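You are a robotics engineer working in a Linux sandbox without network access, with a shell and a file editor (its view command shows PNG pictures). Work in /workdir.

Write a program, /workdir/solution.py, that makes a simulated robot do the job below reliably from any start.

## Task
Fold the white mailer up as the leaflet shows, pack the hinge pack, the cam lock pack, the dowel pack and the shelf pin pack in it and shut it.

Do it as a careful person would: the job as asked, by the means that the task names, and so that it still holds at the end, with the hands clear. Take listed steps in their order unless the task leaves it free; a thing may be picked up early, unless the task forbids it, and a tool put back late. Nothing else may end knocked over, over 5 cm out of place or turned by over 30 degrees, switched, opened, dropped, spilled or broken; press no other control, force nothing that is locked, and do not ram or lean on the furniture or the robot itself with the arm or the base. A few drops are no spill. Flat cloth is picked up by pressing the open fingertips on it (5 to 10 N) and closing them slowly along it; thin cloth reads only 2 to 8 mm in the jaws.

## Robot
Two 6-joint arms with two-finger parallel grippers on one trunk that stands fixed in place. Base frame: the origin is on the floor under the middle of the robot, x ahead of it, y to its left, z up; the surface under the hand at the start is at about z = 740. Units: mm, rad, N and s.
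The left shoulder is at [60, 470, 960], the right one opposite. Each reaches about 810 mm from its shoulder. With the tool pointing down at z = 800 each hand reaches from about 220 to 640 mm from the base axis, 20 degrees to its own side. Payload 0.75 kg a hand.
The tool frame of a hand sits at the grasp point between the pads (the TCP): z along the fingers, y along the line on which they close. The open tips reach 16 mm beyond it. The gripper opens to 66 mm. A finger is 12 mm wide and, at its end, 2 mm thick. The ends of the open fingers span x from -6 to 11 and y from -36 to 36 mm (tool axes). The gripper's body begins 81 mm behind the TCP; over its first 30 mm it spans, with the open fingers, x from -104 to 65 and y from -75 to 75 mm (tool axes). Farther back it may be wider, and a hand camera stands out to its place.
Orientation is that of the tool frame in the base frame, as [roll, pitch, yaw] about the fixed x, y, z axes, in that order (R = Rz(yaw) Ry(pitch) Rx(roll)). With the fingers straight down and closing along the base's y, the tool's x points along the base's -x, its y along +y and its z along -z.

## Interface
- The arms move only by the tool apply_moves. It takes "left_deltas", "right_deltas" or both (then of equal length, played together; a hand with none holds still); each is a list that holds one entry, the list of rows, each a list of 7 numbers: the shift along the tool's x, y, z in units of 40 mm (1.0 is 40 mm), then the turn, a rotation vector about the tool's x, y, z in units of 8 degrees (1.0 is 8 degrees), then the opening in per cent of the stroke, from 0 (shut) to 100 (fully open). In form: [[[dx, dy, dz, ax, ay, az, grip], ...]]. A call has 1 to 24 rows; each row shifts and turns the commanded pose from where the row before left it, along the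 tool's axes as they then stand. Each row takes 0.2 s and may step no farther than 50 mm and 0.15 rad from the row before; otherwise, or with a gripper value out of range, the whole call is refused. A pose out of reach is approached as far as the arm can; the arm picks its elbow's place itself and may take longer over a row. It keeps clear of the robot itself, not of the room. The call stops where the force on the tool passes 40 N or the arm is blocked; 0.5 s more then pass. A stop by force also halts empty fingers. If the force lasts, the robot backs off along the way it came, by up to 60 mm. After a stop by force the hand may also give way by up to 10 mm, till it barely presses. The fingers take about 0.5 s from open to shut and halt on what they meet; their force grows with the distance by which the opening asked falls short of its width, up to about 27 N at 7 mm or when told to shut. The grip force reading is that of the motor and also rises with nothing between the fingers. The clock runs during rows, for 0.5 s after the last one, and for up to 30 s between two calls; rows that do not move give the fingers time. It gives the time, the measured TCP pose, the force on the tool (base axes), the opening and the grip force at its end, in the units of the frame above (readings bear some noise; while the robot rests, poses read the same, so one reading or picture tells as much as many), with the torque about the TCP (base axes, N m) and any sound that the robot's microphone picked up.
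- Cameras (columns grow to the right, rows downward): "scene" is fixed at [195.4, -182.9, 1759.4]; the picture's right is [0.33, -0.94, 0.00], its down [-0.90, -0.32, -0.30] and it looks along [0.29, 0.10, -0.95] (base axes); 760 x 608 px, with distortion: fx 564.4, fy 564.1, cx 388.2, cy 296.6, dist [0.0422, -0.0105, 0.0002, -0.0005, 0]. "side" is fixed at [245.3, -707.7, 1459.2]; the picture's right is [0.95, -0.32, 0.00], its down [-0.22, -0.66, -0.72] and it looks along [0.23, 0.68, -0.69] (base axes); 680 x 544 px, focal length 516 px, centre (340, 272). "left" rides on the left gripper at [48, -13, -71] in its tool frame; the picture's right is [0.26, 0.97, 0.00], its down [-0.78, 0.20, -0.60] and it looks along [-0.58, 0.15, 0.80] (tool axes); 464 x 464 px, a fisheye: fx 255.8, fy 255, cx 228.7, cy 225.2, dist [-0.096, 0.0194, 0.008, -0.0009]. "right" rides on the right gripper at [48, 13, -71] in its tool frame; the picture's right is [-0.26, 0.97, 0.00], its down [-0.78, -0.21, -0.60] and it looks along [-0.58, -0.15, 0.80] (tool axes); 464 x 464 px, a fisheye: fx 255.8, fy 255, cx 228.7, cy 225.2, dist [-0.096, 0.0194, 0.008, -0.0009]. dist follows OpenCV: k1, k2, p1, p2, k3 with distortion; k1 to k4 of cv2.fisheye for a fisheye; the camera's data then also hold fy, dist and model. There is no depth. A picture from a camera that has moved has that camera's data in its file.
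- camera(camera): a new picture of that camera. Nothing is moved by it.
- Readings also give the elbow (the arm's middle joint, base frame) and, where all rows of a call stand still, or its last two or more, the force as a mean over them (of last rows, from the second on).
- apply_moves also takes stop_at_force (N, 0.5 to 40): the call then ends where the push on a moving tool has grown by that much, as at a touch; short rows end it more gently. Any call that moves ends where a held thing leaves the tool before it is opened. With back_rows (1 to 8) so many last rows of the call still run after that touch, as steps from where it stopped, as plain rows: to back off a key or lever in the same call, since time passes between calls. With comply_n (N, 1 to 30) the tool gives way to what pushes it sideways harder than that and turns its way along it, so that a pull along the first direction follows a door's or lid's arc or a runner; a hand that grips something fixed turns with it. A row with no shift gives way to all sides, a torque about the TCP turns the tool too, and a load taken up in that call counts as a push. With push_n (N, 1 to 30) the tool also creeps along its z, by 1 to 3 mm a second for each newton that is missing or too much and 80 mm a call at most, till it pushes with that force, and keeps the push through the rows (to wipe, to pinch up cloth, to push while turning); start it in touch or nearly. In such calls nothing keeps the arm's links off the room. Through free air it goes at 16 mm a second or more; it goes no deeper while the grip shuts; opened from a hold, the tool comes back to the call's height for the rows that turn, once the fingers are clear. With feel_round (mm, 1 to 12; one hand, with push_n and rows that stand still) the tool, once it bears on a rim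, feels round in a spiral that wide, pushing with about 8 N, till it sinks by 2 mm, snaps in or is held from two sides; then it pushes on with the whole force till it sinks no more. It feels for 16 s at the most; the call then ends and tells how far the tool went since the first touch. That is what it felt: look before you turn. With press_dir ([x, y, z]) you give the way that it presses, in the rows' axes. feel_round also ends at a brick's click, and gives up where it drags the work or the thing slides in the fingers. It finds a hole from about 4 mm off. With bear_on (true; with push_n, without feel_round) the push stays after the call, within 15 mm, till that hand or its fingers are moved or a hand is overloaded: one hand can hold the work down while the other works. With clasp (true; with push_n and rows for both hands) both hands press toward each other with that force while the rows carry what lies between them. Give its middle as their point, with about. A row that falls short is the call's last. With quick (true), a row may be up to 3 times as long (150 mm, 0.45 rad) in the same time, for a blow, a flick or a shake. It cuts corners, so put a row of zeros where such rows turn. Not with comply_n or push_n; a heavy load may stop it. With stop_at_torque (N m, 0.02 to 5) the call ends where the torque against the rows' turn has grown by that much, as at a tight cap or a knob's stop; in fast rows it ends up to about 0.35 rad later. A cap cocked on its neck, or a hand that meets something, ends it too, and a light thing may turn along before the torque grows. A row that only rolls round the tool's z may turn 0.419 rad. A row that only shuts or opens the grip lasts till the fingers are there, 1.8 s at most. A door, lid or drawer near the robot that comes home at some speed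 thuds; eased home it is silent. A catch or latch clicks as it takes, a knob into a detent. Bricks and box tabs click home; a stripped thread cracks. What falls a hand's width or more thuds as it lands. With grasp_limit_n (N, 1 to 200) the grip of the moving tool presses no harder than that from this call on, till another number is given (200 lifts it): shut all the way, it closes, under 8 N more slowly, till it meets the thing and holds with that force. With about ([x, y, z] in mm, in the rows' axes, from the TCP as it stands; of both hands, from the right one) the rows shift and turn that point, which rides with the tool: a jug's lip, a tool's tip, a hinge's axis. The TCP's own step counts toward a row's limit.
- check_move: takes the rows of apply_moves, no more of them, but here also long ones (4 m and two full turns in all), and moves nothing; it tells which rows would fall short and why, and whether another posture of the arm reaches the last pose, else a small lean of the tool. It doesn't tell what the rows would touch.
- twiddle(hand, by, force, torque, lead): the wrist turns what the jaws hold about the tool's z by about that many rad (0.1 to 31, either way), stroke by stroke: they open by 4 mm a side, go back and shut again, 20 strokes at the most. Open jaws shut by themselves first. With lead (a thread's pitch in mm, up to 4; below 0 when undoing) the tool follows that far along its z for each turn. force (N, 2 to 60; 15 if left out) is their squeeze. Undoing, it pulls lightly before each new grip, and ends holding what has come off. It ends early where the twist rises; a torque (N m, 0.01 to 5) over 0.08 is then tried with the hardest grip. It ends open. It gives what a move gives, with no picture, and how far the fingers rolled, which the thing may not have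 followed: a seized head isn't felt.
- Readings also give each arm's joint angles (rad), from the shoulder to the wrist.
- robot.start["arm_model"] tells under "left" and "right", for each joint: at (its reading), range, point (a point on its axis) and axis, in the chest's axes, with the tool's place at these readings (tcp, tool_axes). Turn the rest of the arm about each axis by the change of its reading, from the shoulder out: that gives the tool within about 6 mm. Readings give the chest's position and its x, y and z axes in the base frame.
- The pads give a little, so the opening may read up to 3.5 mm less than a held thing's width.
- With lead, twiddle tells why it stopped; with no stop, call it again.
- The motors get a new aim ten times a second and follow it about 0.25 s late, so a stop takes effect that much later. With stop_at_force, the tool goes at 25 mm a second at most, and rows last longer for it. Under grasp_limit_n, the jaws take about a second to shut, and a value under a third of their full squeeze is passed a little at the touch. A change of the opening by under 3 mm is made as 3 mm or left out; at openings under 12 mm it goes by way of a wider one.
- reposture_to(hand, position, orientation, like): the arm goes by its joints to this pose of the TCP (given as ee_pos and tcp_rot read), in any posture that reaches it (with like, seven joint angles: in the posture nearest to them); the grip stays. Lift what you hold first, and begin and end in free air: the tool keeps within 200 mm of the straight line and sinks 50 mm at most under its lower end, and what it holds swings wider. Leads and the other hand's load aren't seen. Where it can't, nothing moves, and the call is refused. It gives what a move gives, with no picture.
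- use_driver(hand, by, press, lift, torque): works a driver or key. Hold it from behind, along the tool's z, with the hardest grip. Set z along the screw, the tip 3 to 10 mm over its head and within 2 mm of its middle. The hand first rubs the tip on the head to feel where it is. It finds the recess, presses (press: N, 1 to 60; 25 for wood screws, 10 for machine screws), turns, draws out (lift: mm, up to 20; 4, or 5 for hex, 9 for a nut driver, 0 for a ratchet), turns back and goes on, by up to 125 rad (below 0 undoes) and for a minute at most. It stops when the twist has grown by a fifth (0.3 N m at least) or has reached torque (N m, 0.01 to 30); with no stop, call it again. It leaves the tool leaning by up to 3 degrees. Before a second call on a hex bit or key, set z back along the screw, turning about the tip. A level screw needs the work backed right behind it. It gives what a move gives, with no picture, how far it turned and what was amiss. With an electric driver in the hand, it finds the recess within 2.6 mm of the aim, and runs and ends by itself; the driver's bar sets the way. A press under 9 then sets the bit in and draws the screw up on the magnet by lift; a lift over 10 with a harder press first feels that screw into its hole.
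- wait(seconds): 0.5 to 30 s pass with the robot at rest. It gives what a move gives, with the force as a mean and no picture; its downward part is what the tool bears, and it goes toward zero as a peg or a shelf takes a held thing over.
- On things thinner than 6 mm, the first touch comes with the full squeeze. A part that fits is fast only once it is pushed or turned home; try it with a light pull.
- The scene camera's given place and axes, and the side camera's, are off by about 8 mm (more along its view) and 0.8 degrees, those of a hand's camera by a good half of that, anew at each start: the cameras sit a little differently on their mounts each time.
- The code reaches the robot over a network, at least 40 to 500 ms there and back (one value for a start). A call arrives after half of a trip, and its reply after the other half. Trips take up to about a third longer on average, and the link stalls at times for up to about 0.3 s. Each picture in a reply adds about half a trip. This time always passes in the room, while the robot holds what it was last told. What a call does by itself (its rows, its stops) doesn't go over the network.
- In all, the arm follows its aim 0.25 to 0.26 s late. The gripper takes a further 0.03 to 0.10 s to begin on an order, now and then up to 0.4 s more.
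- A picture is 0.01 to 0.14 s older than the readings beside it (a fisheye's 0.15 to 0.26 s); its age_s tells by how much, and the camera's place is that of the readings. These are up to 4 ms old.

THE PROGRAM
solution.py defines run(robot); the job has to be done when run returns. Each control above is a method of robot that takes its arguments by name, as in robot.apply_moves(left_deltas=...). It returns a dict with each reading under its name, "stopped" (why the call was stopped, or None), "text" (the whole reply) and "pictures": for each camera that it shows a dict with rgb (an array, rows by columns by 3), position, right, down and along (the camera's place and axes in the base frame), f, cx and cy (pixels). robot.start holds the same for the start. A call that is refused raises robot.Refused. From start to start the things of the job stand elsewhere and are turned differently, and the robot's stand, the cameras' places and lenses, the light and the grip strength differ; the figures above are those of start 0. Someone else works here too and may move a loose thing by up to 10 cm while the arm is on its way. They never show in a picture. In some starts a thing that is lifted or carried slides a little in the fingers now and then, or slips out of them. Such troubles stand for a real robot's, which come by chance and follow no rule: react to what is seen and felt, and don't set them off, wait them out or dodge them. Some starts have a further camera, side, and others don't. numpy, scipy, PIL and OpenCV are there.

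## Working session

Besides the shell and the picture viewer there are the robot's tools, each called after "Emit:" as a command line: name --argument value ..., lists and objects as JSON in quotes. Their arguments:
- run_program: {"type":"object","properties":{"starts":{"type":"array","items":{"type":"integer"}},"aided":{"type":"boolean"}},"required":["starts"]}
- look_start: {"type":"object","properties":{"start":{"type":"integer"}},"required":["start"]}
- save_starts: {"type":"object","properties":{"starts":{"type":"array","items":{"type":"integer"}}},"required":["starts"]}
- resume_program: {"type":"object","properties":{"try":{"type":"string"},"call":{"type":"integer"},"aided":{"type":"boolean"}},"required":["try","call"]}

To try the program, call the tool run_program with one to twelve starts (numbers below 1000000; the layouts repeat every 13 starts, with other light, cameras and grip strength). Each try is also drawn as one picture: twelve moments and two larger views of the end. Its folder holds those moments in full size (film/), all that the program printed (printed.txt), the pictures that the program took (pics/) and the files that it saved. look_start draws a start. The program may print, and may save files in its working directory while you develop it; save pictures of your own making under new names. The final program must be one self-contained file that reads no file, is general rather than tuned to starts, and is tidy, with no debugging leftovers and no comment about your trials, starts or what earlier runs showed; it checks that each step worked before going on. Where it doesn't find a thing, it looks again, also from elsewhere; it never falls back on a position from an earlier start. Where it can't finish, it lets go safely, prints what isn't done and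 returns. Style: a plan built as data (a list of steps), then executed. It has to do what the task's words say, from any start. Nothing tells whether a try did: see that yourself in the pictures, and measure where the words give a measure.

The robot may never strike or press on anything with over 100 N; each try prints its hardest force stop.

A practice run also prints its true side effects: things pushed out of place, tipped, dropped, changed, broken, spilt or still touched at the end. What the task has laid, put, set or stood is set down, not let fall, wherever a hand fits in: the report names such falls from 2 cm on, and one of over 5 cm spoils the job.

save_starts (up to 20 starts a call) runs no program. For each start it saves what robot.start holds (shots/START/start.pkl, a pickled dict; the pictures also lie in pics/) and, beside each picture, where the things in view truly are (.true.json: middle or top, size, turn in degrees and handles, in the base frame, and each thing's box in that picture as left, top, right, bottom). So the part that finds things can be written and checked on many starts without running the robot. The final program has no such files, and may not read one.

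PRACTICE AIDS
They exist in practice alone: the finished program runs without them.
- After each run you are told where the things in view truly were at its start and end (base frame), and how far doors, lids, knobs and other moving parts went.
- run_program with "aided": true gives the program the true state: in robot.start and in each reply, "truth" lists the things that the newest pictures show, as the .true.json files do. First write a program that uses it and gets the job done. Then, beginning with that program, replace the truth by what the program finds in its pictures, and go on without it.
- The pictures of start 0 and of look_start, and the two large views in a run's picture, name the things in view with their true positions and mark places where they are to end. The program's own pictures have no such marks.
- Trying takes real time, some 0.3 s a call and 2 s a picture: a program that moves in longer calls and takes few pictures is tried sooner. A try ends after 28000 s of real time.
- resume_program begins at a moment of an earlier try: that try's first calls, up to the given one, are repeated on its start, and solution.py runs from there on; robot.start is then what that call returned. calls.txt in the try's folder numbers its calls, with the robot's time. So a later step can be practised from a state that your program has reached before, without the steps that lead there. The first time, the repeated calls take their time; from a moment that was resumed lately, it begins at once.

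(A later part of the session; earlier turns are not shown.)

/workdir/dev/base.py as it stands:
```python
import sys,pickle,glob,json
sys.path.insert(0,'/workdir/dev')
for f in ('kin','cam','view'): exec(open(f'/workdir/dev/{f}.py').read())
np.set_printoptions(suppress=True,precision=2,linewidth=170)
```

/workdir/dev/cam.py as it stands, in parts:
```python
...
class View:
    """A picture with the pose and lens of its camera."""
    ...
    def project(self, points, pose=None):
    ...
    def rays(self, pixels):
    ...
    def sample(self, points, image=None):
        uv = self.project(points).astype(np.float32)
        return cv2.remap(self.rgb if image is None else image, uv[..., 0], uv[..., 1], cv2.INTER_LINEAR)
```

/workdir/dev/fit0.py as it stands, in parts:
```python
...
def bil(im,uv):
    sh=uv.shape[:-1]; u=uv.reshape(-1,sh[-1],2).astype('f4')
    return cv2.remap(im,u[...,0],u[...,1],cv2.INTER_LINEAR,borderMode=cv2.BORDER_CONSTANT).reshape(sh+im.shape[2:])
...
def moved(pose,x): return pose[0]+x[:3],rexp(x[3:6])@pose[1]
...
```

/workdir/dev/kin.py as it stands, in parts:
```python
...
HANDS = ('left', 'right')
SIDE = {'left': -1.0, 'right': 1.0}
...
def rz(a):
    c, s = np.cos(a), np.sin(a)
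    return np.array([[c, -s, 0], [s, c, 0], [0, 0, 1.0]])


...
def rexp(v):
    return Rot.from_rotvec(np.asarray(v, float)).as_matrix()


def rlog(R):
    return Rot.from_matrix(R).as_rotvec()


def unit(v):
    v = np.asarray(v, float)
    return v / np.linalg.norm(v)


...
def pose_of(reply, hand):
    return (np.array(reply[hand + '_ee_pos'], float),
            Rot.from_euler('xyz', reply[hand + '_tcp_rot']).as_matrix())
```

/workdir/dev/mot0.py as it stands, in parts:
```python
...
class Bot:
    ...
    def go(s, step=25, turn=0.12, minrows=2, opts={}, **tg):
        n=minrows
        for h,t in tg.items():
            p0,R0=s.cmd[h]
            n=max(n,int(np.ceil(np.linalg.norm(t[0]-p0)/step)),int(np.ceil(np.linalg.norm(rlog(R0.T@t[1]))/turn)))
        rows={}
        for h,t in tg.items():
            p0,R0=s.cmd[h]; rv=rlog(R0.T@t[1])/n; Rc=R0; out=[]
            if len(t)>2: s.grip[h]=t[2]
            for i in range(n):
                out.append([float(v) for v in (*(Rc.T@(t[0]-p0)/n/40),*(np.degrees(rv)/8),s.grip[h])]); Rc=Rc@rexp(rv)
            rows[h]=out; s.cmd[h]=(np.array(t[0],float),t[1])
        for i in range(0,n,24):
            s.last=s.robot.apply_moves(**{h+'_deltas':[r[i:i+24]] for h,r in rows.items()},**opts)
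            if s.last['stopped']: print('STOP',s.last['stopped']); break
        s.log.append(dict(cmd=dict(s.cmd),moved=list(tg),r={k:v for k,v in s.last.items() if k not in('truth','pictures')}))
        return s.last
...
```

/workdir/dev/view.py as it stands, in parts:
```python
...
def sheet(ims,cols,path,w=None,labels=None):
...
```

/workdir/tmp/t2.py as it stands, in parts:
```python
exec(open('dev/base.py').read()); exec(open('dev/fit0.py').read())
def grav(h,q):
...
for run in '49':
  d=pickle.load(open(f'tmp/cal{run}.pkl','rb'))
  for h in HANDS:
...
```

View /workdir/tmp/a.png

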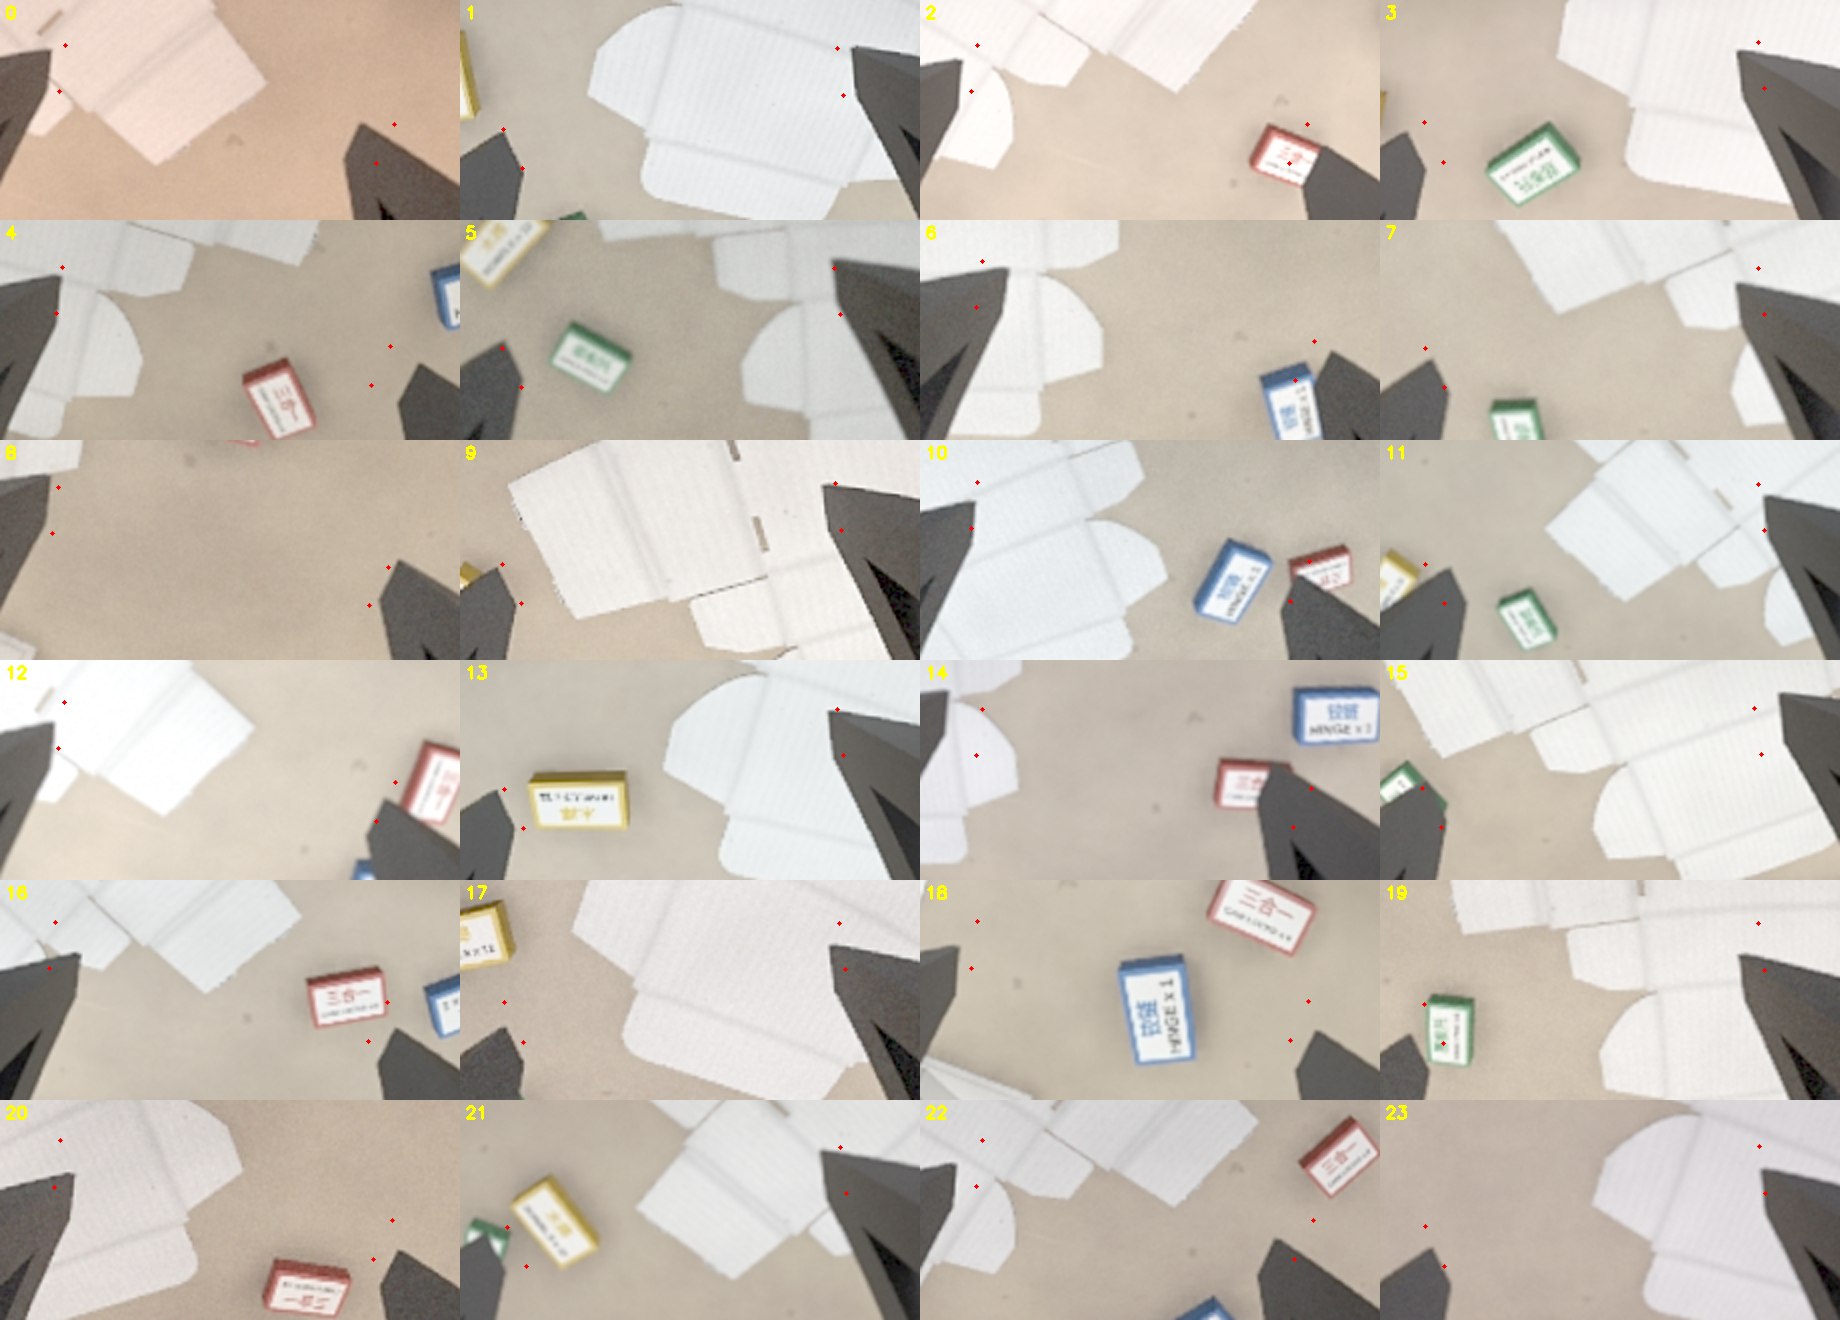

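```bash
cd /workdir; cat > tmp/t3.py <<'E'
exec(open('dev/base.py').read())
d=pickle.load(open('tmp/cal4.pkl','rb'))
ims=[]
for o in (65.9,32.9):
    A=np.median([p['pic']['rgb'] for p in d['pics'] if p['cam']=='left' and abs(p['r']['left_opening']-o)<1],0)
    im=(255*np.clip(A/110.,0,1)**0.6).astype('u1'); im=cv2.resize(im,None,fx=2,fy=2,interpolation=cv2.INTER_CUBIC)
    for k in range(0,928,100): cv2.line(im,(k,0),(k,10),(255,0,0)); cv2.line(im,(0,k),(10,k),(255,0,0))
    ims.append(im)
sheet(ims,2,'tmp/a.png')
d=pickle.load(open('runs/004_start4/data.pkl','rb'))
ims=[]
for p in [p for p in d['pics'] if p['cam']=='side']:
    v=View(p['pic']); tp,tR=pose_of(p['r'],'right'); u=v.project(tp+tR@[0,0,-50]).astype(int)
    im=(255*np.clip(v.rgb/200.,0,1)**0.6).astype('u1'); ims.append(im[u[1]-90:u[1]+70,u[0]-90:u[0]+90])
sheet(ims,3,'tmp/b.png',w=540)
E
python3 tmp/t3.py
```

```text
(no output)
```

View /workdir/tmp/a.png

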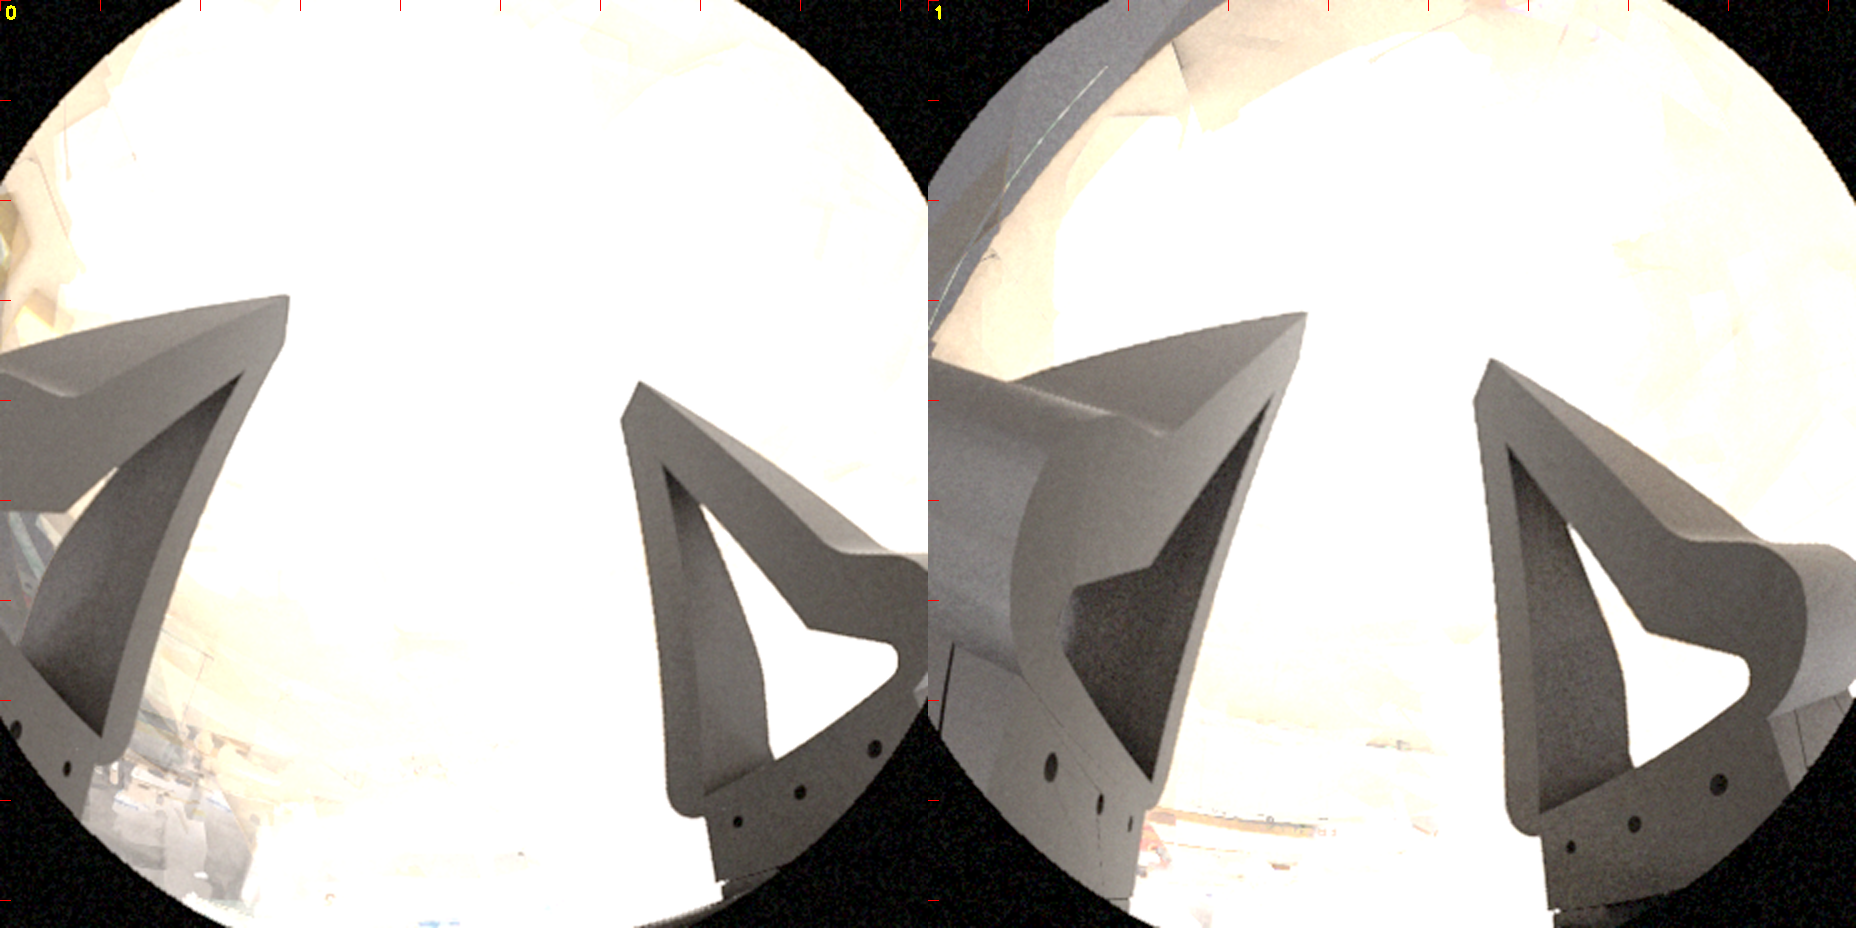

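View /workdir/tmp/b.png

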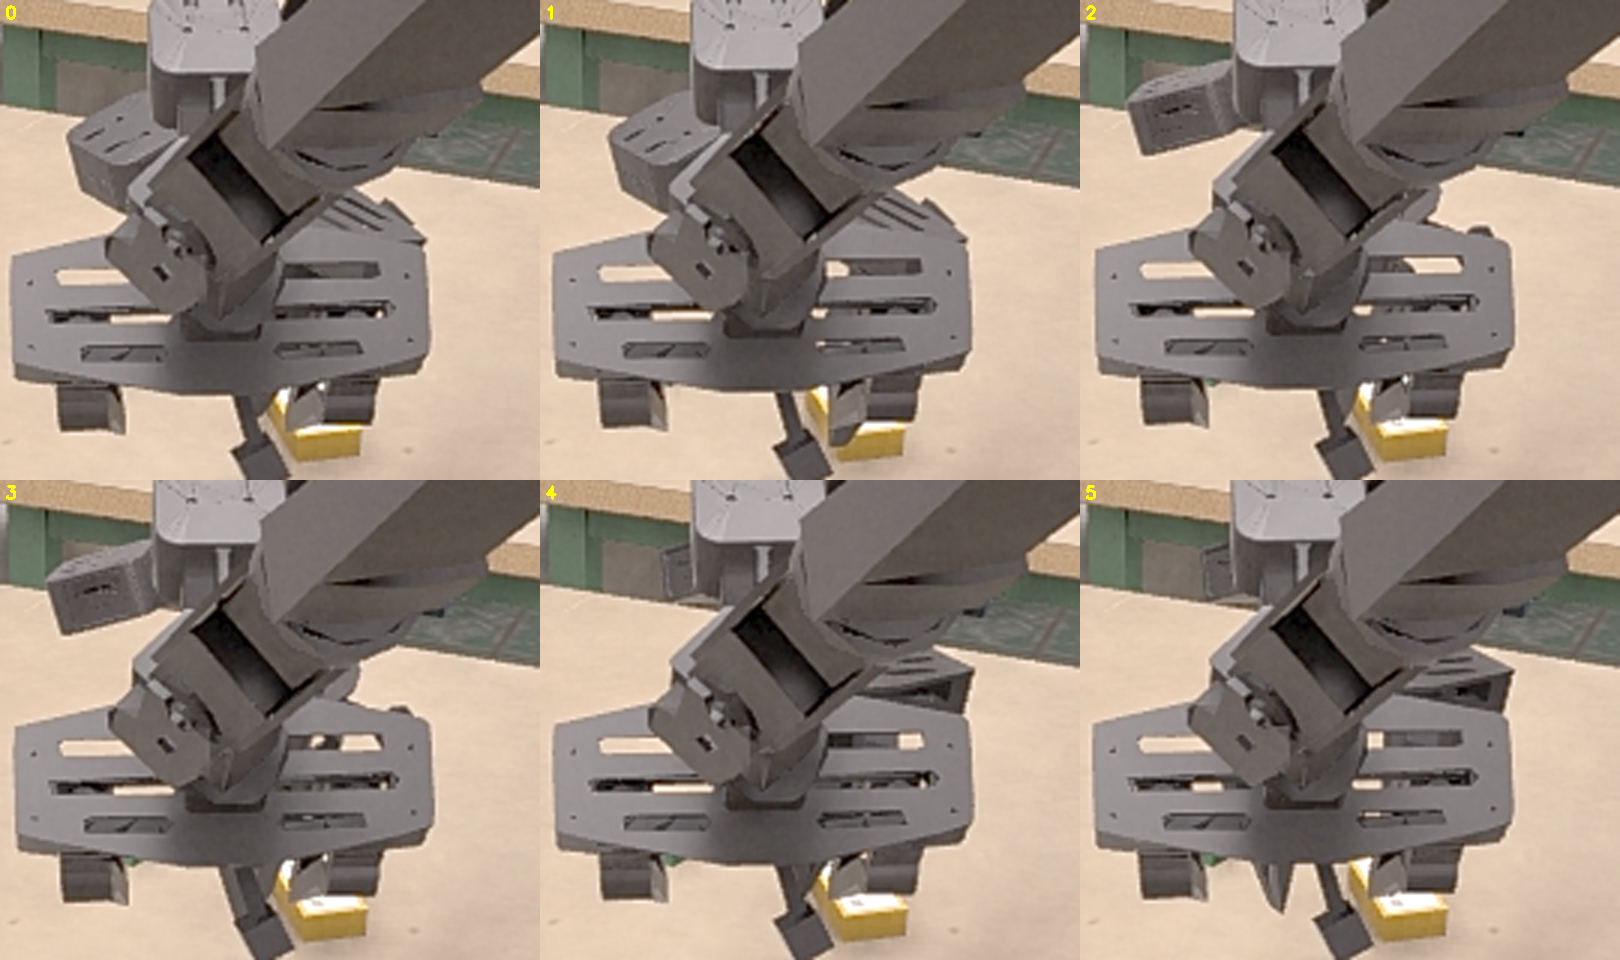

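```bash
cd /workdir; cat > tmp/t3.py <<'E'
exec(open('dev/base.py').read()); from scipy.optimize import least_squares
d=pickle.load(open('tmp/cal4.pkl','rb'))
p=d['pics'][2]; v=View(p['pic']); tp,tR=pose_of(p['r'],'left')
v.p,v.R=tR.T@(v.p-tp)+[-6.8,1.8,4.9], rexp([-.006,.002,-.001])@tR.T@v.R
def pl(uv,y):
    r=v.rays(np.array(uv)/2-.25); return v.p+r*((y-v.p[1])/r[:,1:2])
print(pl([(639,381),(621,420),(666,795),(690,816),(706,818),(716,880),(838,550),(885,556),(664,463),(807,628),(897,660),(705,795),(775,760)],33.1))
print(pl(np.array([(1491,358),(1473,400),(1506,815),(1530,835),(1542,835),(1549,908),(1680,538),(1750,543),(1805,620),(1770,716),(1507,444),(1646,630),(1748,675),(1540,812)])-[928,0],16.6))
# outer silhouette lines of the y- finger at three openings
for o,pts in((65.9,[(0,352),(140,318),(285,295)]),(32.9,[(1015-928,381),(1160-928,339),(1304-928,312)]),(0,[(2*128,2*194.5),(2*236,2*166.5)])):
    r=v.rays(np.array(pts)/2-.25)
    for z in (0,-10,-20,-30,-40): 
        P=v.p+r*((z-v.p[2])/r[:,2:3]); P[:,1]+=o/2; n=np.cross(r[0],r[-1]); c=v.p+[0,o/2,0]
        x=8.3+(16-z)*0.36; print(o,z,round(x,1),'y',round(c[1]-(n[0]*(x-c[0])+n[2]*(z-c[2]))/n[1],1),end=' | ')
    print()
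E
python3 tmp/t3.py
```

```text
[[  8.58  33.1   14.51]
 [ -0.44  33.1   14.16]
 [-16.27  33.1  -54.39]
 [-11.93  33.1  -59.26]
 [ -8.9   33.1  -60.53]
 [ -8.94  33.1  -69.96]
 [ 22.17  33.1  -42.23]
 [ 26.44  33.1  -47.32]
 [  4.47  33.1   -5.73]
 [ 14.35  33.1  -46.22]
 [ 22.44  33.1  -56.59]
 [ -8.28  33.1  -57.21]
 [  4.34  33.1  -57.59]]
[[  9.03  16.6   13.56]
 [ -0.34  16.6   14.03]
 [-11.78  16.6  -56.42]
 [ -6.88  16.6  -60.19]
 [ -4.5   16.6  -60.7 ]
 [ -4.58  16.6  -69.72]
 [ 23.31  16.6  -43.85]
 [ 28.5   16.6  -49.56]
 [ 29.42  16.6  -57.02]
 [ 24.43  16.6  -60.76]
 [  5.13  16.6   -7.23]
 [ 16.34  16.6  -47.64]
 [ 23.91  16.6  -57.17]
 [ -4.36  16.6  -57.88]]
65.9 0 14.1 y 1.2 | 65.9 -10 17.7 y 2.2 | 65.9 -20 21.3 y 3.2 | 65.9 -30 24.9 y 4.2 | 65.9 -40 28.5 y 5.2 | 
32.9 0 14.1 y -1.0 | 32.9 -10 17.7 y -1.5 | 32.9 -20 21.3 y -2.1 | 32.9 -30 24.9 y -2.6 | 32.9 -40 28.5 y -3.2 | 
0 0 14.1 y -3.4 | 0 -10 17.7 y -5.7 | 0 -20 21.3 y -8.0 | 0 -30 24.9 y -10.4 | 0 -40 28.5 y -12.7 | 
```

```bash
cd /workdir; cat >> tmp/t3.py <<'E'
print()
def tri(obs):
    f=lambda x:np.concatenate([v.project(np.array([x[0],s*(x[1]+o/2),x[2]]))-(np.array(u)/2-.25) for s,o,u in obs])
    r=least_squares(f,[0,2,-30]); return r.x,np.abs(r.fun).max().round(1)
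for n,a,b in (('A',(639,381),(1491,358)),('B',(621,420),(1473,400)),('farbase',(666,795),(1506,815)),('notch',(706,818),(1542,835)),('root',(716,880),(1549,908)),('knee',(838,550),(1680,538)),('holeknee',(807,628),(1646,630)),('holebulge',(897,660),(1748,675)),('holetip',(664,463),(1507,444)),('holefar',(705,795),(1540,812)),('holeouter',(775,760),(1634,767)),('holeouter2',(701,503),(1567,522)),('outerknee',(885,553),(1757,540))):
    print(n,tri([(1,65.9,a),(1,32.9,(b[0]-928,b[1]))]))
print('knee L',tri([(-1,65.9,(76,396)),(-1,32.9,(1166-928,436)),(1,65.9,(838,550)),(1,32.9,(1680-928,538))]))
print('outer knee',tri([(-1,32.9,(1012-928,381)),(1,32.9,(1757-928,540)),(1,65.9,(885,553))]))
print('holetip',tri([(-1,65.9,(245,370)),(-1,32.9,(1273-928,395)),(1,65.9,(664,463)),(1,32.9,(1507-928,444))]))
print('holefar',tri([(-1,65.9,(102,738)),(-1,32.9,(1152-928,783)),(1,65.9,(705,795)),(1,32.9,(1540-928,812))]))
print('A',tri([(-1,65.9,(289,296)),(-1,32.9,(1306-928,313)),(1,65.9,(639,381)),(1,32.9,(1491-928,358))]))
print('B',tri([(-1,65.9,(284,344)),(1,65.9,(621,420)),(1,32.9,(1473-928,400))]))
E
python3 tmp/t3.py | tail -19
```

```text
A (array([ 7.9 ,  1.11, 16.24]), np.float64(0.1))
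B (array([-0.56,  0.29, 14.42]), np.float64(0.0))
farbase (array([-26.05,   7.76, -53.18]), np.float64(2.0))
notch (array([-18.96,   9.08, -59.18]), np.float64(0.6))
root (array([-18.69,   8.84, -70.75]), np.float64(0.1))
knee (array([ 19.51,   6.13, -39.12]), np.float64(0.4))
holeknee (array([ 10.11,   7.15, -43.1 ]), np.float64(0.1))
holebulge (array([ 19.34,   7.47, -54.92]), np.float64(0.5))
holetip (array([ 2.78,  2.06, -3.24]), np.float64(0.4))
holefar (array([-16.9 ,   7.91, -55.64]), np.float64(0.1))
holeouter (array([-16.96,  25.81, -51.61]), np.float64(2.5))
holeouter2 (array([-16.64,  28.48,   8.64]), np.float64(7.7))
outerknee (array([ 19.92,  20.7 , -38.22]), np.float64(0.9))
knee L (array([ 19.93,   4.99, -39.48]), np.float64(3.5))
outer knee (array([ 20.1 ,  20.96, -37.85]), np.float64(2.2))
holetip (array([ 3.47,  1.07, -4.51]), np.float64(2.1))
holefar (array([-14.76,   5.99, -56.12]), np.float64(2.3))
A (array([ 8.84, -0.05, 14.03]), np.float64(1.0))
B (array([ 0.65, -0.92, 11.97]), np.float64(0.9))
```

```bash
cd /workdir; cat > tmp/t4.py <<'E'
exec(open('dev/base.py').read()); exec(open('dev/fit0.py').read())
MNT={h:(np.array([48.1,13.0*SIDE[h],-70.7]),None) for h in HANDS}
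def segs(x,o,h):
    A,B,K,F=x[:3],x[3:6],x[6:9],x[9:12]; P=[];T=[];C=[]
    for s in(1,-1):
        m=lambda p:np.array([p[0],s*(p[1]+o/2),p[2]])
        for a,b,us in((A,B,(.25,.5,.75)),(A,K,np.linspace(.06,.7,8)),(B,F,np.linspace(.06,.8,8))):
            for u in us: P.append(m(a+(b-a)*u)); T.append(unit(m(b)-m(a))); C.append(m((A+B+K+F)/4))
    return np.array(P),np.array(T),np.array(C)
def meas(v,g,P,T,C,pose,rng):
    uv=v.project(P,pose); t=v.project(P+T*.3,pose)-uv; t/=np.linalg.norm(t,axis=1,keepdims=True); n=np.column_stack([t[:,1],-t[:,0]])
    n*=np.sign(np.sum(n*(uv-v.project(C,pose)),1))[:,None]
    s=np.arange(-rng-1,rng+1.01,.5); prof=bil(g,uv[:,None]+n[:,None]*s[None,:,None]); gr=prof[:,2:]-prof[:,:-2]
    k=np.clip(gr.argmax(1),1,gr.shape[1]-2); i=np.arange(len(P)); a,b,c=gr[i,k-1],gr[i,k],gr[i,k+1]
    off=s[k+1]+0.25*np.clip((a-c)/np.minimum(a-2*b+c,-1e-6),-2,2)
    return uv+n*off[:,None],n,(b>8)&(prof[i,np.maximum(k-4,0)]<70)
items=[]
for i in range(13):
    s=pickle.load(open(f'shots/{i}/start.pkl','rb'))
    for h in HANDS: items.append(((i,h),s['pictures'][h],s,65.9))
for run in '49':
    d=pickle.load(open(f'tmp/cal{run}.pkl','rb'))
    for p in d['pics']:
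        if p['cam'] in HANDS and p['r'][p['cam']+'_opening']>20: items.append(((int(run),p['cam']),p['pic'],p['r'],p['r'][p['cam']+'_opening']))
keys=sorted({it[0] for it in items}); V=[];nom={}
for k,pic,r,o in items:
    v=View(pic); tp,tR=pose_of(r,k[1]); nom.setdefault(k,(tR.T@(v.p-tp),tR.T@v.R)); V.append((k,v,cv2.GaussianBlur(v.rgb.astype('f4').mean(2),(0,0),.7),o))
X=np.array([8.3,.5,15.7,-2,.3,15.5,20,21,-38,-26,7.8,-53]); M={k:np.zeros(6) for k in keys}
anchor={(4,'left'):[-7.3,1.6,5.2,-.006,.002,-.001],(4,'right'):[-2.7,1.8,-1.5,-.01,-.005,-.001],(9,'left'):[-4.3,1.4,9.8,.001,.007,-.004],(9,'right'):[.9,4.3,2.3,-.005,-.004,-.003]}
for rng in(22,14,8,4,2,2):
    E=[meas(v,g,*segs(X,o,k[1]),moved(nom[k],M[k]),rng) for k,v,g,o in V]
    def res(x):
        out=[]; S={o:segs(x[:12],o,0)[0] for o in {it[3] for it in V}}
        for (k,v,g,o),(e,n,good) in zip(V,E):
            j=12+6*keys.index(k); out.append(np.sum((v.project(S[o],moved(nom[k],x[j:j+6]))-e)*n,1)*good*(1 if k not in anchor else .35))
        for j,k in enumerate(keys):
            m=x[12+6*j:18+6*j]; out.append(m/[4,4,4,.008,.008,.008]*.15)
            if k in anchor: out.append((m-anchor[k])/[.6,1,.8,.003,.003,.008]*.15)
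        out.append((x[:12]-X0)*(.03 if rng<5 else 3)); return np.concatenate(out)
    X0=np.array([8.3,.5,15.7,-2,.3,15.5,20,21,-38,-26,7.8,-53])
    r=least_squares(res,np.r_[X,np.concatenate([M[k] for k in keys])],loss='soft_l1',f_scale=rng/4,x_scale='jac',max_nfev=8); X=r.x[:12]; M={k:r.x[12+6*j:18+6*j] for j,k in enumerate(keys)}
    print(rng,X,np.percentile(np.abs(r.fun[:26*38]),[50,90,98]))
A=np.array([M[k] for k in keys]); print(A[:,:3].mean(0),A[:,:3].std(0),np.degrees(A[:,3:]).mean(0),np.degrees(A[:,3:]).std(0),np.abs(A[:,:3]).max(0))
for k in anchor: print(k,M[k]*[1,1,1,100,100,100],anchor[k])
for h in HANDS: print(np.mean([nom[k][0] for k in keys if k[1]==h],0),np.mean([nom[k][1] for k in keys if k[1]==h],0).round(4).tolist())
# platform + table edge
d=pickle.load(open('tmp/cal4.pkl','rb'))
ims=[]
for k in(0,1):
    v=View(d['pics'][k]['pic'],d['pics'][k]['pose'])
    for z in(740,):
        X_,Y_=np.meshgrid(np.arange(1000,50,-2.),np.arange(750,-750,-2.),indexing='ij'); im=v.sample(np.stack([X_,Y_,0*X_+z],-1)).copy()
        for x in range(100,1000,100): cv2.line(im,(0,(1000-x)//2),(750,(1000-x)//2),(0,0,255)); cv2.putText(im,str(x),(0,(1000-x)//2),0,.4,(0,0,255))
        for y in range(-700,701,100): cv2.line(im,((750-y)//2,0),((750-y)//2,500),(0,0,255)); cv2.putText(im,str(y),((750-y)//2,470),0,.4,(0,0,255))
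        ims.append(im); print(v.p)
sheet(ims,2,'tmp/a.png')
E
time python3 tmp/t4.py
```

```text
22 [  8.46   0.85  16.14  -1.8    0.39  14.67  20.2   21.83 -37.54 -26.26   7.31 -53.4 ] [0.69 2.15 3.48]
14 [  8.19   0.7   15.96  -1.72   0.21  15.17  19.73  21.81 -37.76 -25.92   6.87 -53.14] [0.09 0.25 0.53]
8 [  8.16   0.68  15.98  -1.7    0.21  15.17  19.71  22.05 -37.83 -25.89   6.84 -53.1 ] [0.09 0.27 0.43]
4 [  7.6    0.48  16.93  -2.22  -0.02  15.86  18.9   26.32 -40.25 -30.     7.87 -61.17] [0.09 0.27 0.39]
2 [  7.65   0.46  16.82  -2.12  -0.06  15.66  20.72  31.12 -49.79 -27.87   7.24 -54.95] [0.08 0.25 0.39]
2 [  7.6    0.49  16.84  -2.23   0.01  15.78  18.74  25.95 -39.29 -26.59   6.8  -51.93] [0.08 0.26 0.37]
[-1.59  0.47  0.66] [3.33 3.37 4.53] [-0.17 -0.04  0.03] [0.27 0.26 0.32] [ 7.98  7.51 10.27]
(4, 'left') [-7.98 -0.26  4.69 -0.95  0.31 -0.32] [-7.3, 1.6, 5.2, -0.006, 0.002, -0.001]
(4, 'right') [-2.68  1.84 -1.07 -0.75 -0.47  0.63] [-2.7, 1.8, -1.5, -0.01, -0.005, -0.001]
(9, 'left') [-2.91  0.42  9.04 -0.04  0.87 -0.25] [-4.3, 1.4, 9.8, 0.001, 0.007, -0.004]
(9, 'right') [ 1.27  4.75  2.55 -0.35 -0.46  0.05] [0.9, 4.3, 2.3, -0.005, -0.004, -0.003]
[ 47.97 -12.83 -71.24] [[0.2563, -0.7755, -0.577], [0.9666, 0.2054, 0.1532], [-0.0003, -0.597, 0.8023]]
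[ 48.09  12.75 -70.23] [[-0.256, -0.7755, -0.5771], [0.9667, -0.2059, -0.1521], [-0.0009, -0.5968, 0.8024]]
[  27.79  -55.83 2046.81]
[  88.25  728.78 1311.44]
real	0m24.509s
user	0m31.160s
sys	0m0.408s
```

View /workdir/tmp/a.png

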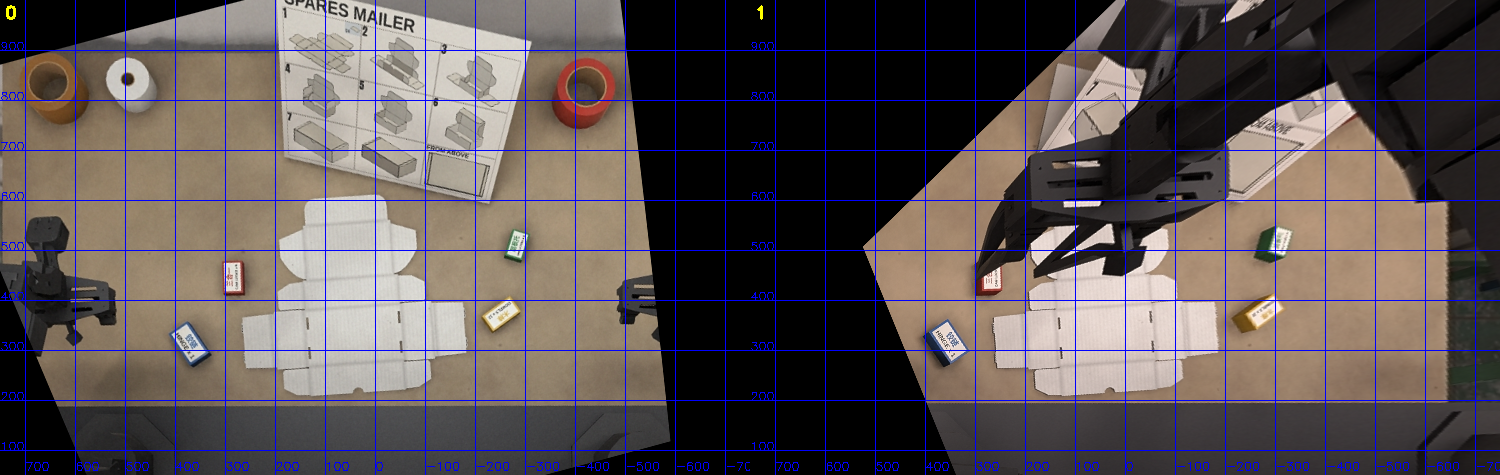

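```bash
cd /workdir/dev; cat > mailer.py <<'E'
# ---------------------------------------------------------------- the mailer
# Blank coordinates: origin in the middle of the bottom, x to the right, y toward the lid, z up
# from the card's middle plane. Only the right half is listed; the left one is its mirror image.

TABLE = 740.0
CARD = 2.8
HALF_OUTLINE = np.array([
    (0, -104.5), (5.5, -106), (9.3, -110), (10.5, -115), (95, -115), (95, -113.5), (122, -111),
    (147, -97.5), (147, -62), (144, -59.5), (147, -57.5), (157.5, -57.5), (157.5, -54), (221, -50.5),
    (221, 50.5), (157.5, 54), (157.5, 57.5), (147, 57.5), (144, 59.5), (147, 62), (147, 97.5),
    (122, 111), (97, 113.5), (97, 119), (108, 125), (122, 141), (137, 166), (137, 201), (88, 218.5),
    (88, 225), (82.5, 225), (82.5, 255), (80, 266), (71, 274.5), (60, 277), (0, 277)], float)
SLOTS = [np.array([(88.7, y - 11.7), (88.7, y + 11.7), (93.3, y + 11.7), (93.3, y - 11.7), (88.7, y - 11.7)])
         for y in (-30, 30)]


def mirrored(half):
    return list(half) + [(-x, y) for x, y in half[::-1]]


def make_panels():
    """name: (parent, point on the crease, direction away from the crease, corners)."""
    panels = {
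        'bottom': (None, (0, 0), (0, 1), mirrored([(98.2, -56.6), (98.2, 56.6)])),
        'front': ('bottom', (0, -56.6), (0, -1), mirrored([(95, -115), (95, -56.6)])),
        'back': ('bottom', (0, 56.6), (0, 1), mirrored([(95, 56.6), (95, 115.3)])),
        'lid': ('back', (0, 115.3), (0, 1), mirrored([(87.5, 115.3), (87.5, 225.5)])),
        'flap': ('lid', (0, 225.5), (0, 1), mirrored([(82.5, 225.5), (82.5, 255), (80, 266), (71, 274.5), (60, 277)])),
    }
    for side, s in (('left', -1), ('right', 1)):
        for name, parent, x, corners in (
                ('front ear', 'front', 95, [(95, -113.5), (122, -111), (147, -97.5), (147, -62), (144, -59.5), (95, -58.5)]),
                ('back ear', 'back', 95, [(95, 58.5), (144, 59.5), (147, 62), (147, 97.5), (122, 111), (95, 113.5)]),
                ('outer', 'bottom', 98.2, [(98.2, -57.5), (157.5, -57.5), (157.5, 57.5), (98.2, 57.5)]),
                ('top', side + ' outer', 157.5, [(157.5, -54), (164.4, -53.6), (164.4, 53.6), (157.5, 54)]),
                ('inner', side + ' top', 164.4, [(164.4, -53.6), (221, -50.5), (221, 50.5), (164.4, 53.6)]),
                ('wing', 'lid', 87.5, [(87.5, 117), (97, 119), (108, 125), (122, 141), (137, 166), (137, 201), (87.5, 218.5)])):
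            panels[side + ' ' + name] = (parent, (s * x, 0), (s, 0), [(s * u, v) for u, v in corners[::s]])
    return panels


PANELS = make_panels()


class Mailer:
    """Where the mailer lies and how far each crease is folded (degrees)."""

    def __init__(self, x, y, yaw, folds=None):
        self.x, self.y, self.yaw = x, y, yaw
        self.folds = dict.fromkeys(PANELS, 0.0)
        self.folds.update(folds or {})

    def folded(self, folds):
        return Mailer(self.x, self.y, self.yaw, {**self.folds, **folds})

    def frame(self, panel='bottom'):
        """Shift and turn that take blank coordinates on that panel to the room."""
        parent, (u, v), (du, dv), _ = PANELS[panel]
        if parent is None:
            return np.array([self.x, self.y, TABLE + CARD / 2]), rz(self.yaw)
        p, R = self.frame(parent)
        turn = rexp(np.radians(self.folds[panel]) * np.array([dv, -du, 0.0]))
        crease = np.array([u, v, 0.0])
        return p + R @ (crease - turn @ crease), R @ turn

    def at(self, point, panel='bottom'):
        p, R = self.frame(panel)
        return p + np.asarray(point, float) @ R.T

    def along(self, direction, panel='bottom'):
        return np.asarray(direction, float) @ self.frame(panel)[1].T


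def outline_samples(step=5.0):
    """Points along the flat blank's cut edges, with their outward normals."""
    points, normals = [], []
    for line in [HALF_OUTLINE] + SLOTS:
        for a, b in zip(line[:-1], line[1:]):
            length = np.linalg.norm(b - a)
            if length < 5:
                continue
            t = (b - a) / length
            for u in np.linspace(0, length, max(1, int((length - 3) / step)) + 2)[1:-1]:
                for s in (1, -1):
                    points.append([s * (a[0] + t[0] * u), a[1] + t[1] * u, CARD / 2])
                    normals.append([s * t[1], -t[0], 0])
    return np.array(points), np.array(normals)

E
cat > vision.py <<'E'
# ---------------------------------------------------------------- seeing
from scipy.optimize import least_squares

FINGER_EDGES = np.array([(7.8, 0.5, 16.4), (-2.1, 0.05, 15.6), (19, 25.5, -39), (-26.5, 6.9, -52.5)])
POSE_SCALE = np.array([1, 1, 1, 0.005, 0.005, 0.005])


def pixels_at(image, uv):
    flat = uv.reshape(-1, uv.shape[-2], 2).astype(np.float32)
    return cv2.remap(image, flat[..., 0], flat[..., 1], cv2.INTER_LINEAR).reshape(uv.shape[:-1] + image.shape[2:])


def nudged(pose, x):
    return pose[0] + x[:3], rexp(x[3:6]) @ pose[1]


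def card_images(view):
    """How white each pixel is (1 for lit card), and where no part of the robot is in the way."""
    smooth = cv2.GaussianBlur(view.rgb.astype(np.float32), (0, 0), 0.7)
    white = 0.6 * smooth[..., 2] + 0.4 * smooth[..., 1]
    level = np.percentile(white, 97)
    dark = cv2.morphologyEx((smooth.max(2) < 0.36 * level).astype(np.uint8), cv2.MORPH_OPEN, np.ones((7, 7), np.uint8))
    return white / level, 1 - cv2.dilate(dark, np.ones((7, 7), np.uint8)).astype(np.float32)


def find_edges(view, pose, image, clear, points, tangents, inside, reach, contrast=0.05):
    """Searches across each model edge for the steepest fall in the image, seen from inside."""
    uv = view.project(points, pose)
    t = view.project(points + 0.5 * tangents, pose) - uv
    t /= np.linalg.norm(t, axis=1, keepdims=True) + 1e-9
    n = np.column_stack([t[:, 1], -t[:, 0]])
    n *= np.where(np.sum(n * (uv - view.project(inside, pose)), 1) < 0, -1, 1)[:, None]
    s = np.arange(-reach - 1, reach + 1.01, 0.5)
    line = uv[:, None] + n[:, None] * s[None, :, None]
    profile = sum(pixels_at(image, line + k * t[:, None]) for k in (-1, 0, 1)) / 3
    free = pixels_at(clear, line) > 0.99
    fall = (profile[:, :-2] - profile[:, 2:]) * (free[:, :-2] & free[:, 2:])
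    k = np.clip(np.argmax(fall * (1 - 0.3 * (s[1:-1] / (reach + 1)) ** 2), 1), 1, fall.shape[1] - 2)
    a, b, c = (fall[np.arange(len(k)), k + j] for j in (-1, 0, 1))
    offset = s[k + 1] + 0.25 * np.clip((a - c) / np.minimum(a - 2 * b + c, -1e-6), -2, 2)
    found = (b > contrast) & (a > 0) & (c > 0) & (b >= a) & (b >= c) & free[:, len(s) // 2]
    return uv + n * offset[:, None], n, found


def fit_camera(view, pose, image, clear, points, tangents, inside, reaches, leash=None):
    """Moves a camera's pose till known edges lie on the picture's. Gives pose, information, inliers."""
    first = pose
    for reach in reaches:
        target, n, found = find_edges(view, pose, image, clear, points, tangents, inside, reach)
        if found.sum() < 15:
            return pose, np.zeros((6, 6)), 0

        def misfit(x):
            p, R = nudged(pose, x)
            gaps = np.sum((view.project(points[found], (p, R)) - target[found]) * n[found], 1)
            return np.r_[gaps, 0 * x if leash is None else np.r_[p - first[0], rlog(R @ first[1].T)] * leash]

        fit = least_squares(misfit, np.zeros(6), loss='cauchy', f_scale=reach / 4, x_scale=POSE_SCALE)
        pose = nudged(pose, fit.x)
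    return pose, fit.jac[:-6].T @ fit.jac[:-6], int(np.sum(np.abs(fit.fun[:-6]) < 0.7))


def camera_from_blank(view, mailer, search):
    """The true pose of a camera, from its picture of the flat blank. search: degrees to try."""
    white, clear = card_images(view)
    points, normals = outline_samples()
    points, normals = mailer.at(points), mailer.along(normals)
    pose = view.p, view.R
    for step, count in ((2.0, int(search / 2)), (0.7, 2 if search else 0)):
        angles = np.radians(step * np.arange(-count, count + 1))
        pairs = np.stack([points - 3 * step * normals, points + 3 * step * normals])[:, ::2]
        pivot = pose[0] + pose[1] @ [0, -15, 80]
        turns = Rot.from_rotvec(np.stack(np.meshgrid(angles, angles, angles), -1).reshape(-1, 3)).as_matrix()
        poses = [(pivot + turn @ (pose[0] - pivot), turn @ pose[1]) for turn in turns]

        def contrast(candidate):
            uv = view.project(pairs, candidate)
            inner, outer = pixels_at(white, uv)
            return np.sum(np.clip(inner - outer, -0.2, 0.2) * pixels_at(clear, uv).min(0))

        pose = max(poses, key=contrast)
    return fit_camera(view, pose, white, clear, points, np.cross([0, 0, 1.0], normals), points - normals, (10, 7, 4, 3, 2))


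def camera_from_fingers(view, mount, opening):
    """The true pose of a hand camera in its tool frame, from the outline of the open fingers."""
    near, far, back, root = FINGER_EDGES
    points, tangents, inside = [], [], []
    for s in (1, -1):
        flip, shift = np.array([1, s, 1]), np.array([0, opening / 2, 0])
        for a, b, parts in ((near, far, (0.25, 0.5, 0.75)), (near, back, np.linspace(0.06, 0.7, 10)),
                            (far, root, np.linspace(0.06, 0.8, 10))):
            for u in parts:
                points.append((a + u * (b - a) + shift) * flip)
                tangents.append(unit(b - a) * flip)
                inside.append((FINGER_EDGES.mean(0) + shift) * flip)
    grey = cv2.GaussianBlur(view.rgb.astype(np.float32).mean(2), (0, 0), 0.7)
    darkness = -np.minimum(grey / np.percentile(grey, 90), 0.62)
    pose = mount
    for image, reaches in ((darkness, (28, 20, 12, 6)), (-grey / np.percentile(grey, 90), (3, 2))):
        pose, information, count = fit_camera(view, pose, image, np.ones_like(grey), np.array(points), np.array(tangents),
                                              np.array(inside), reaches, 0.15 / np.array([4, 4, 4, 0.006, 0.006, 0.006]))
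    return pose, information, count


def top_view(view, z, x_range, y_range, mm):
    """The picture laid out on a level plane: rows along x, columns along y."""
    x, y = np.meshgrid(np.arange(*x_range, mm), np.arange(*y_range, mm), indexing='ij')
    return np.stack([x, y, np.full(x.shape, z)], -1)


def find_blank(view):
    """Searches a fixed camera's picture for the flat blank. Gives the mailer and the share of its outline seen."""
    white, clear = card_images(view)
    mm = 4.0
    grid = top_view(view, TABLE + CARD, (-200, 1100), (-800, 800), mm)
    white, clear = view.sample(grid, white), view.sample(grid, clear) > 0.99
    points, normals = outline_samples(8.0)
    best = (-np.inf, None)
    xs, ys = np.meshgrid(np.arange(200, 600, mm), np.arange(-300, 300, mm), indexing='ij')
    i0, j0 = np.rint((np.array([200, -300]) - grid[0, 0, :2]) / mm).astype(int)
    for yaw in np.radians(np.arange(-180, 180, 3.0)):
        inner, outer = (np.rint((points + d * normals) @ rz(yaw).T / mm).astype(int) for d in (-7, 7))
        score = np.zeros(xs.shape, np.float32)
        for a, b in zip(inner, outer):
            wa, wb = (np.s_[i0 + c[0]:i0 + c[0] + xs.shape[0], j0 + c[1]:j0 + c[1] + xs.shape[1]] for c in (a, b))
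            score += np.clip(white[wa] - white[wb], -0.15, 0.15) * (clear[wa] & clear[wb])
        k = np.unravel_index(np.argmax(score), score.shape)
        if score[k] > best[0]:
            best = score[k], Mailer(xs[k], ys[k], yaw)
    return best[1], best[0] / (0.15 * len(points))

E
cat > base.py <<'E'
import sys,pickle,glob,json,os
sys.path.insert(0,'/workdir/dev')
for f in ('kin','cam','view','mailer','vision','motion','calib'):
    if os.path.exists(f'/workdir/dev/{f}.py'): exec(open(f'/workdir/dev/{f}.py').read())
np.set_printoptions(suppress=True,precision=2,linewidth=170)
E
cd ..; cat > tmp/t5.py <<'E'
exec(open('dev/base.py').read()); import time
for i in range(13):
    s=pickle.load(open(f'shots/{i}/start.pkl','rb')); t=json.load(open(f'shots/{i}/pics/000_scene.true.json'))['things'][0]
    v=View(s['pictures']['scene']); t0=time.time(); m,sc=find_blank(v); t1=time.time()
    pose,info,n=camera_from_blank(v,m,0)
    o=''
    for h in HANDS:
        w=View(s['pictures'][h]); tp,tR=pose_of(s,h); mt=(tR.T@(w.p-tp),tR.T@w.R); ps,inf,c=camera_from_fingers(w,mt,65.9); o+=f' {ps[0]-mt[0]} {c}'
    print(i,m.x-t['centre'][0],m.y-t['centre'][1],round(np.degrees(m.yaw)-t['yaw']),round(float(sc),2),n,round(t1-t0,1),v.p.round(),round(v.focal[0]),'side' in s['pictures'],o)
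E
python3 tmp/t5.py
```

```text
0 1.0 -12.0 -2 0.56 199 0.5 [ 195. -183. 1759.] 564 True  [ 0.98  3.12 -6.06] 46 [-5.1  -1.42  4.18] 46
1 -18.0 3.0 0 0.69 212 0.5 [ 246. -324. 1721.] 580 True  [-4.41 -0.18  9.88] 46 [-2.07  4.18  0.96] 45
2 -17.0 -5.0 1 0.75 228 0.5 [ 192.  -75. 1723.] 679 True  [-5.55 -2.76 10.24] 45 [-4.39 -0.7  -1.43] 44
3 4.0 -12.0 1 0.74 227 0.5 [ 217. -145. 1800.] 590 True  [-1.98 -6.24  0.29] 42 [ 2.86  3.32 -6.59] 43
4 -2.0 2.0 -1 0.71 234 0.5 [  28.  -51. 2053.] 827 True  [-7.57 -0.46  4.62] 46 [-2.29  1.99 -1.17] 43
5 -2.0 13.0 0 0.64 210 0.5 [ 247. -109. 1779.] 632 True  [ 2.19  0.15 -0.99] 45 [ 2.36 -1.08 -4.63] 44
6 3.0 -16.0 1 0.79 259 0.5 [ 200.   31. 1812.] 610 True  [0.99 0.72 1.81] 46 [-3.84  2.15  0.23] 45
7 -3.0 5.0 1 0.74 239 0.5 [  97.   40. 2109.] 827 True  [-3.97  7.48 -3.33] 43 [-6.42 -4.52  4.44] 41
8 -3.0 13.0 1 0.6 208 0.5 [  62.  125. 1736.] 680 True  [ 3.26 -5.72 -1.29] 45 [ 1.26  2.38 -0.57] 43
9 -19.0 2.0 1 0.61 213 0.5 [  65. -219. 2082.] 827 True  [-2.48  0.09  8.99] 45 [1.69 4.88 2.56] 45
10 -5.0 -6.0 0 0.74 234 0.5 [ 226. -124. 1757.] 691 True  [ 2.24 -4.69  1.3 ] 45 [-4.18  4.34  1.72] 45
11 14.0 3.0 1 0.69 219 0.5 [  72. -144. 1714.] 599 True  [ 4.1   5.12 -1.92] 45 [1.19 0.69 1.01] 45
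12 10.0 2.0 0 0.62 207 0.5 [ 215.  -74. 1794.] 646 True  [-0.09  1.46 -0.4 ] 46 [ 1.89 -2.6  -7.94] 43
```

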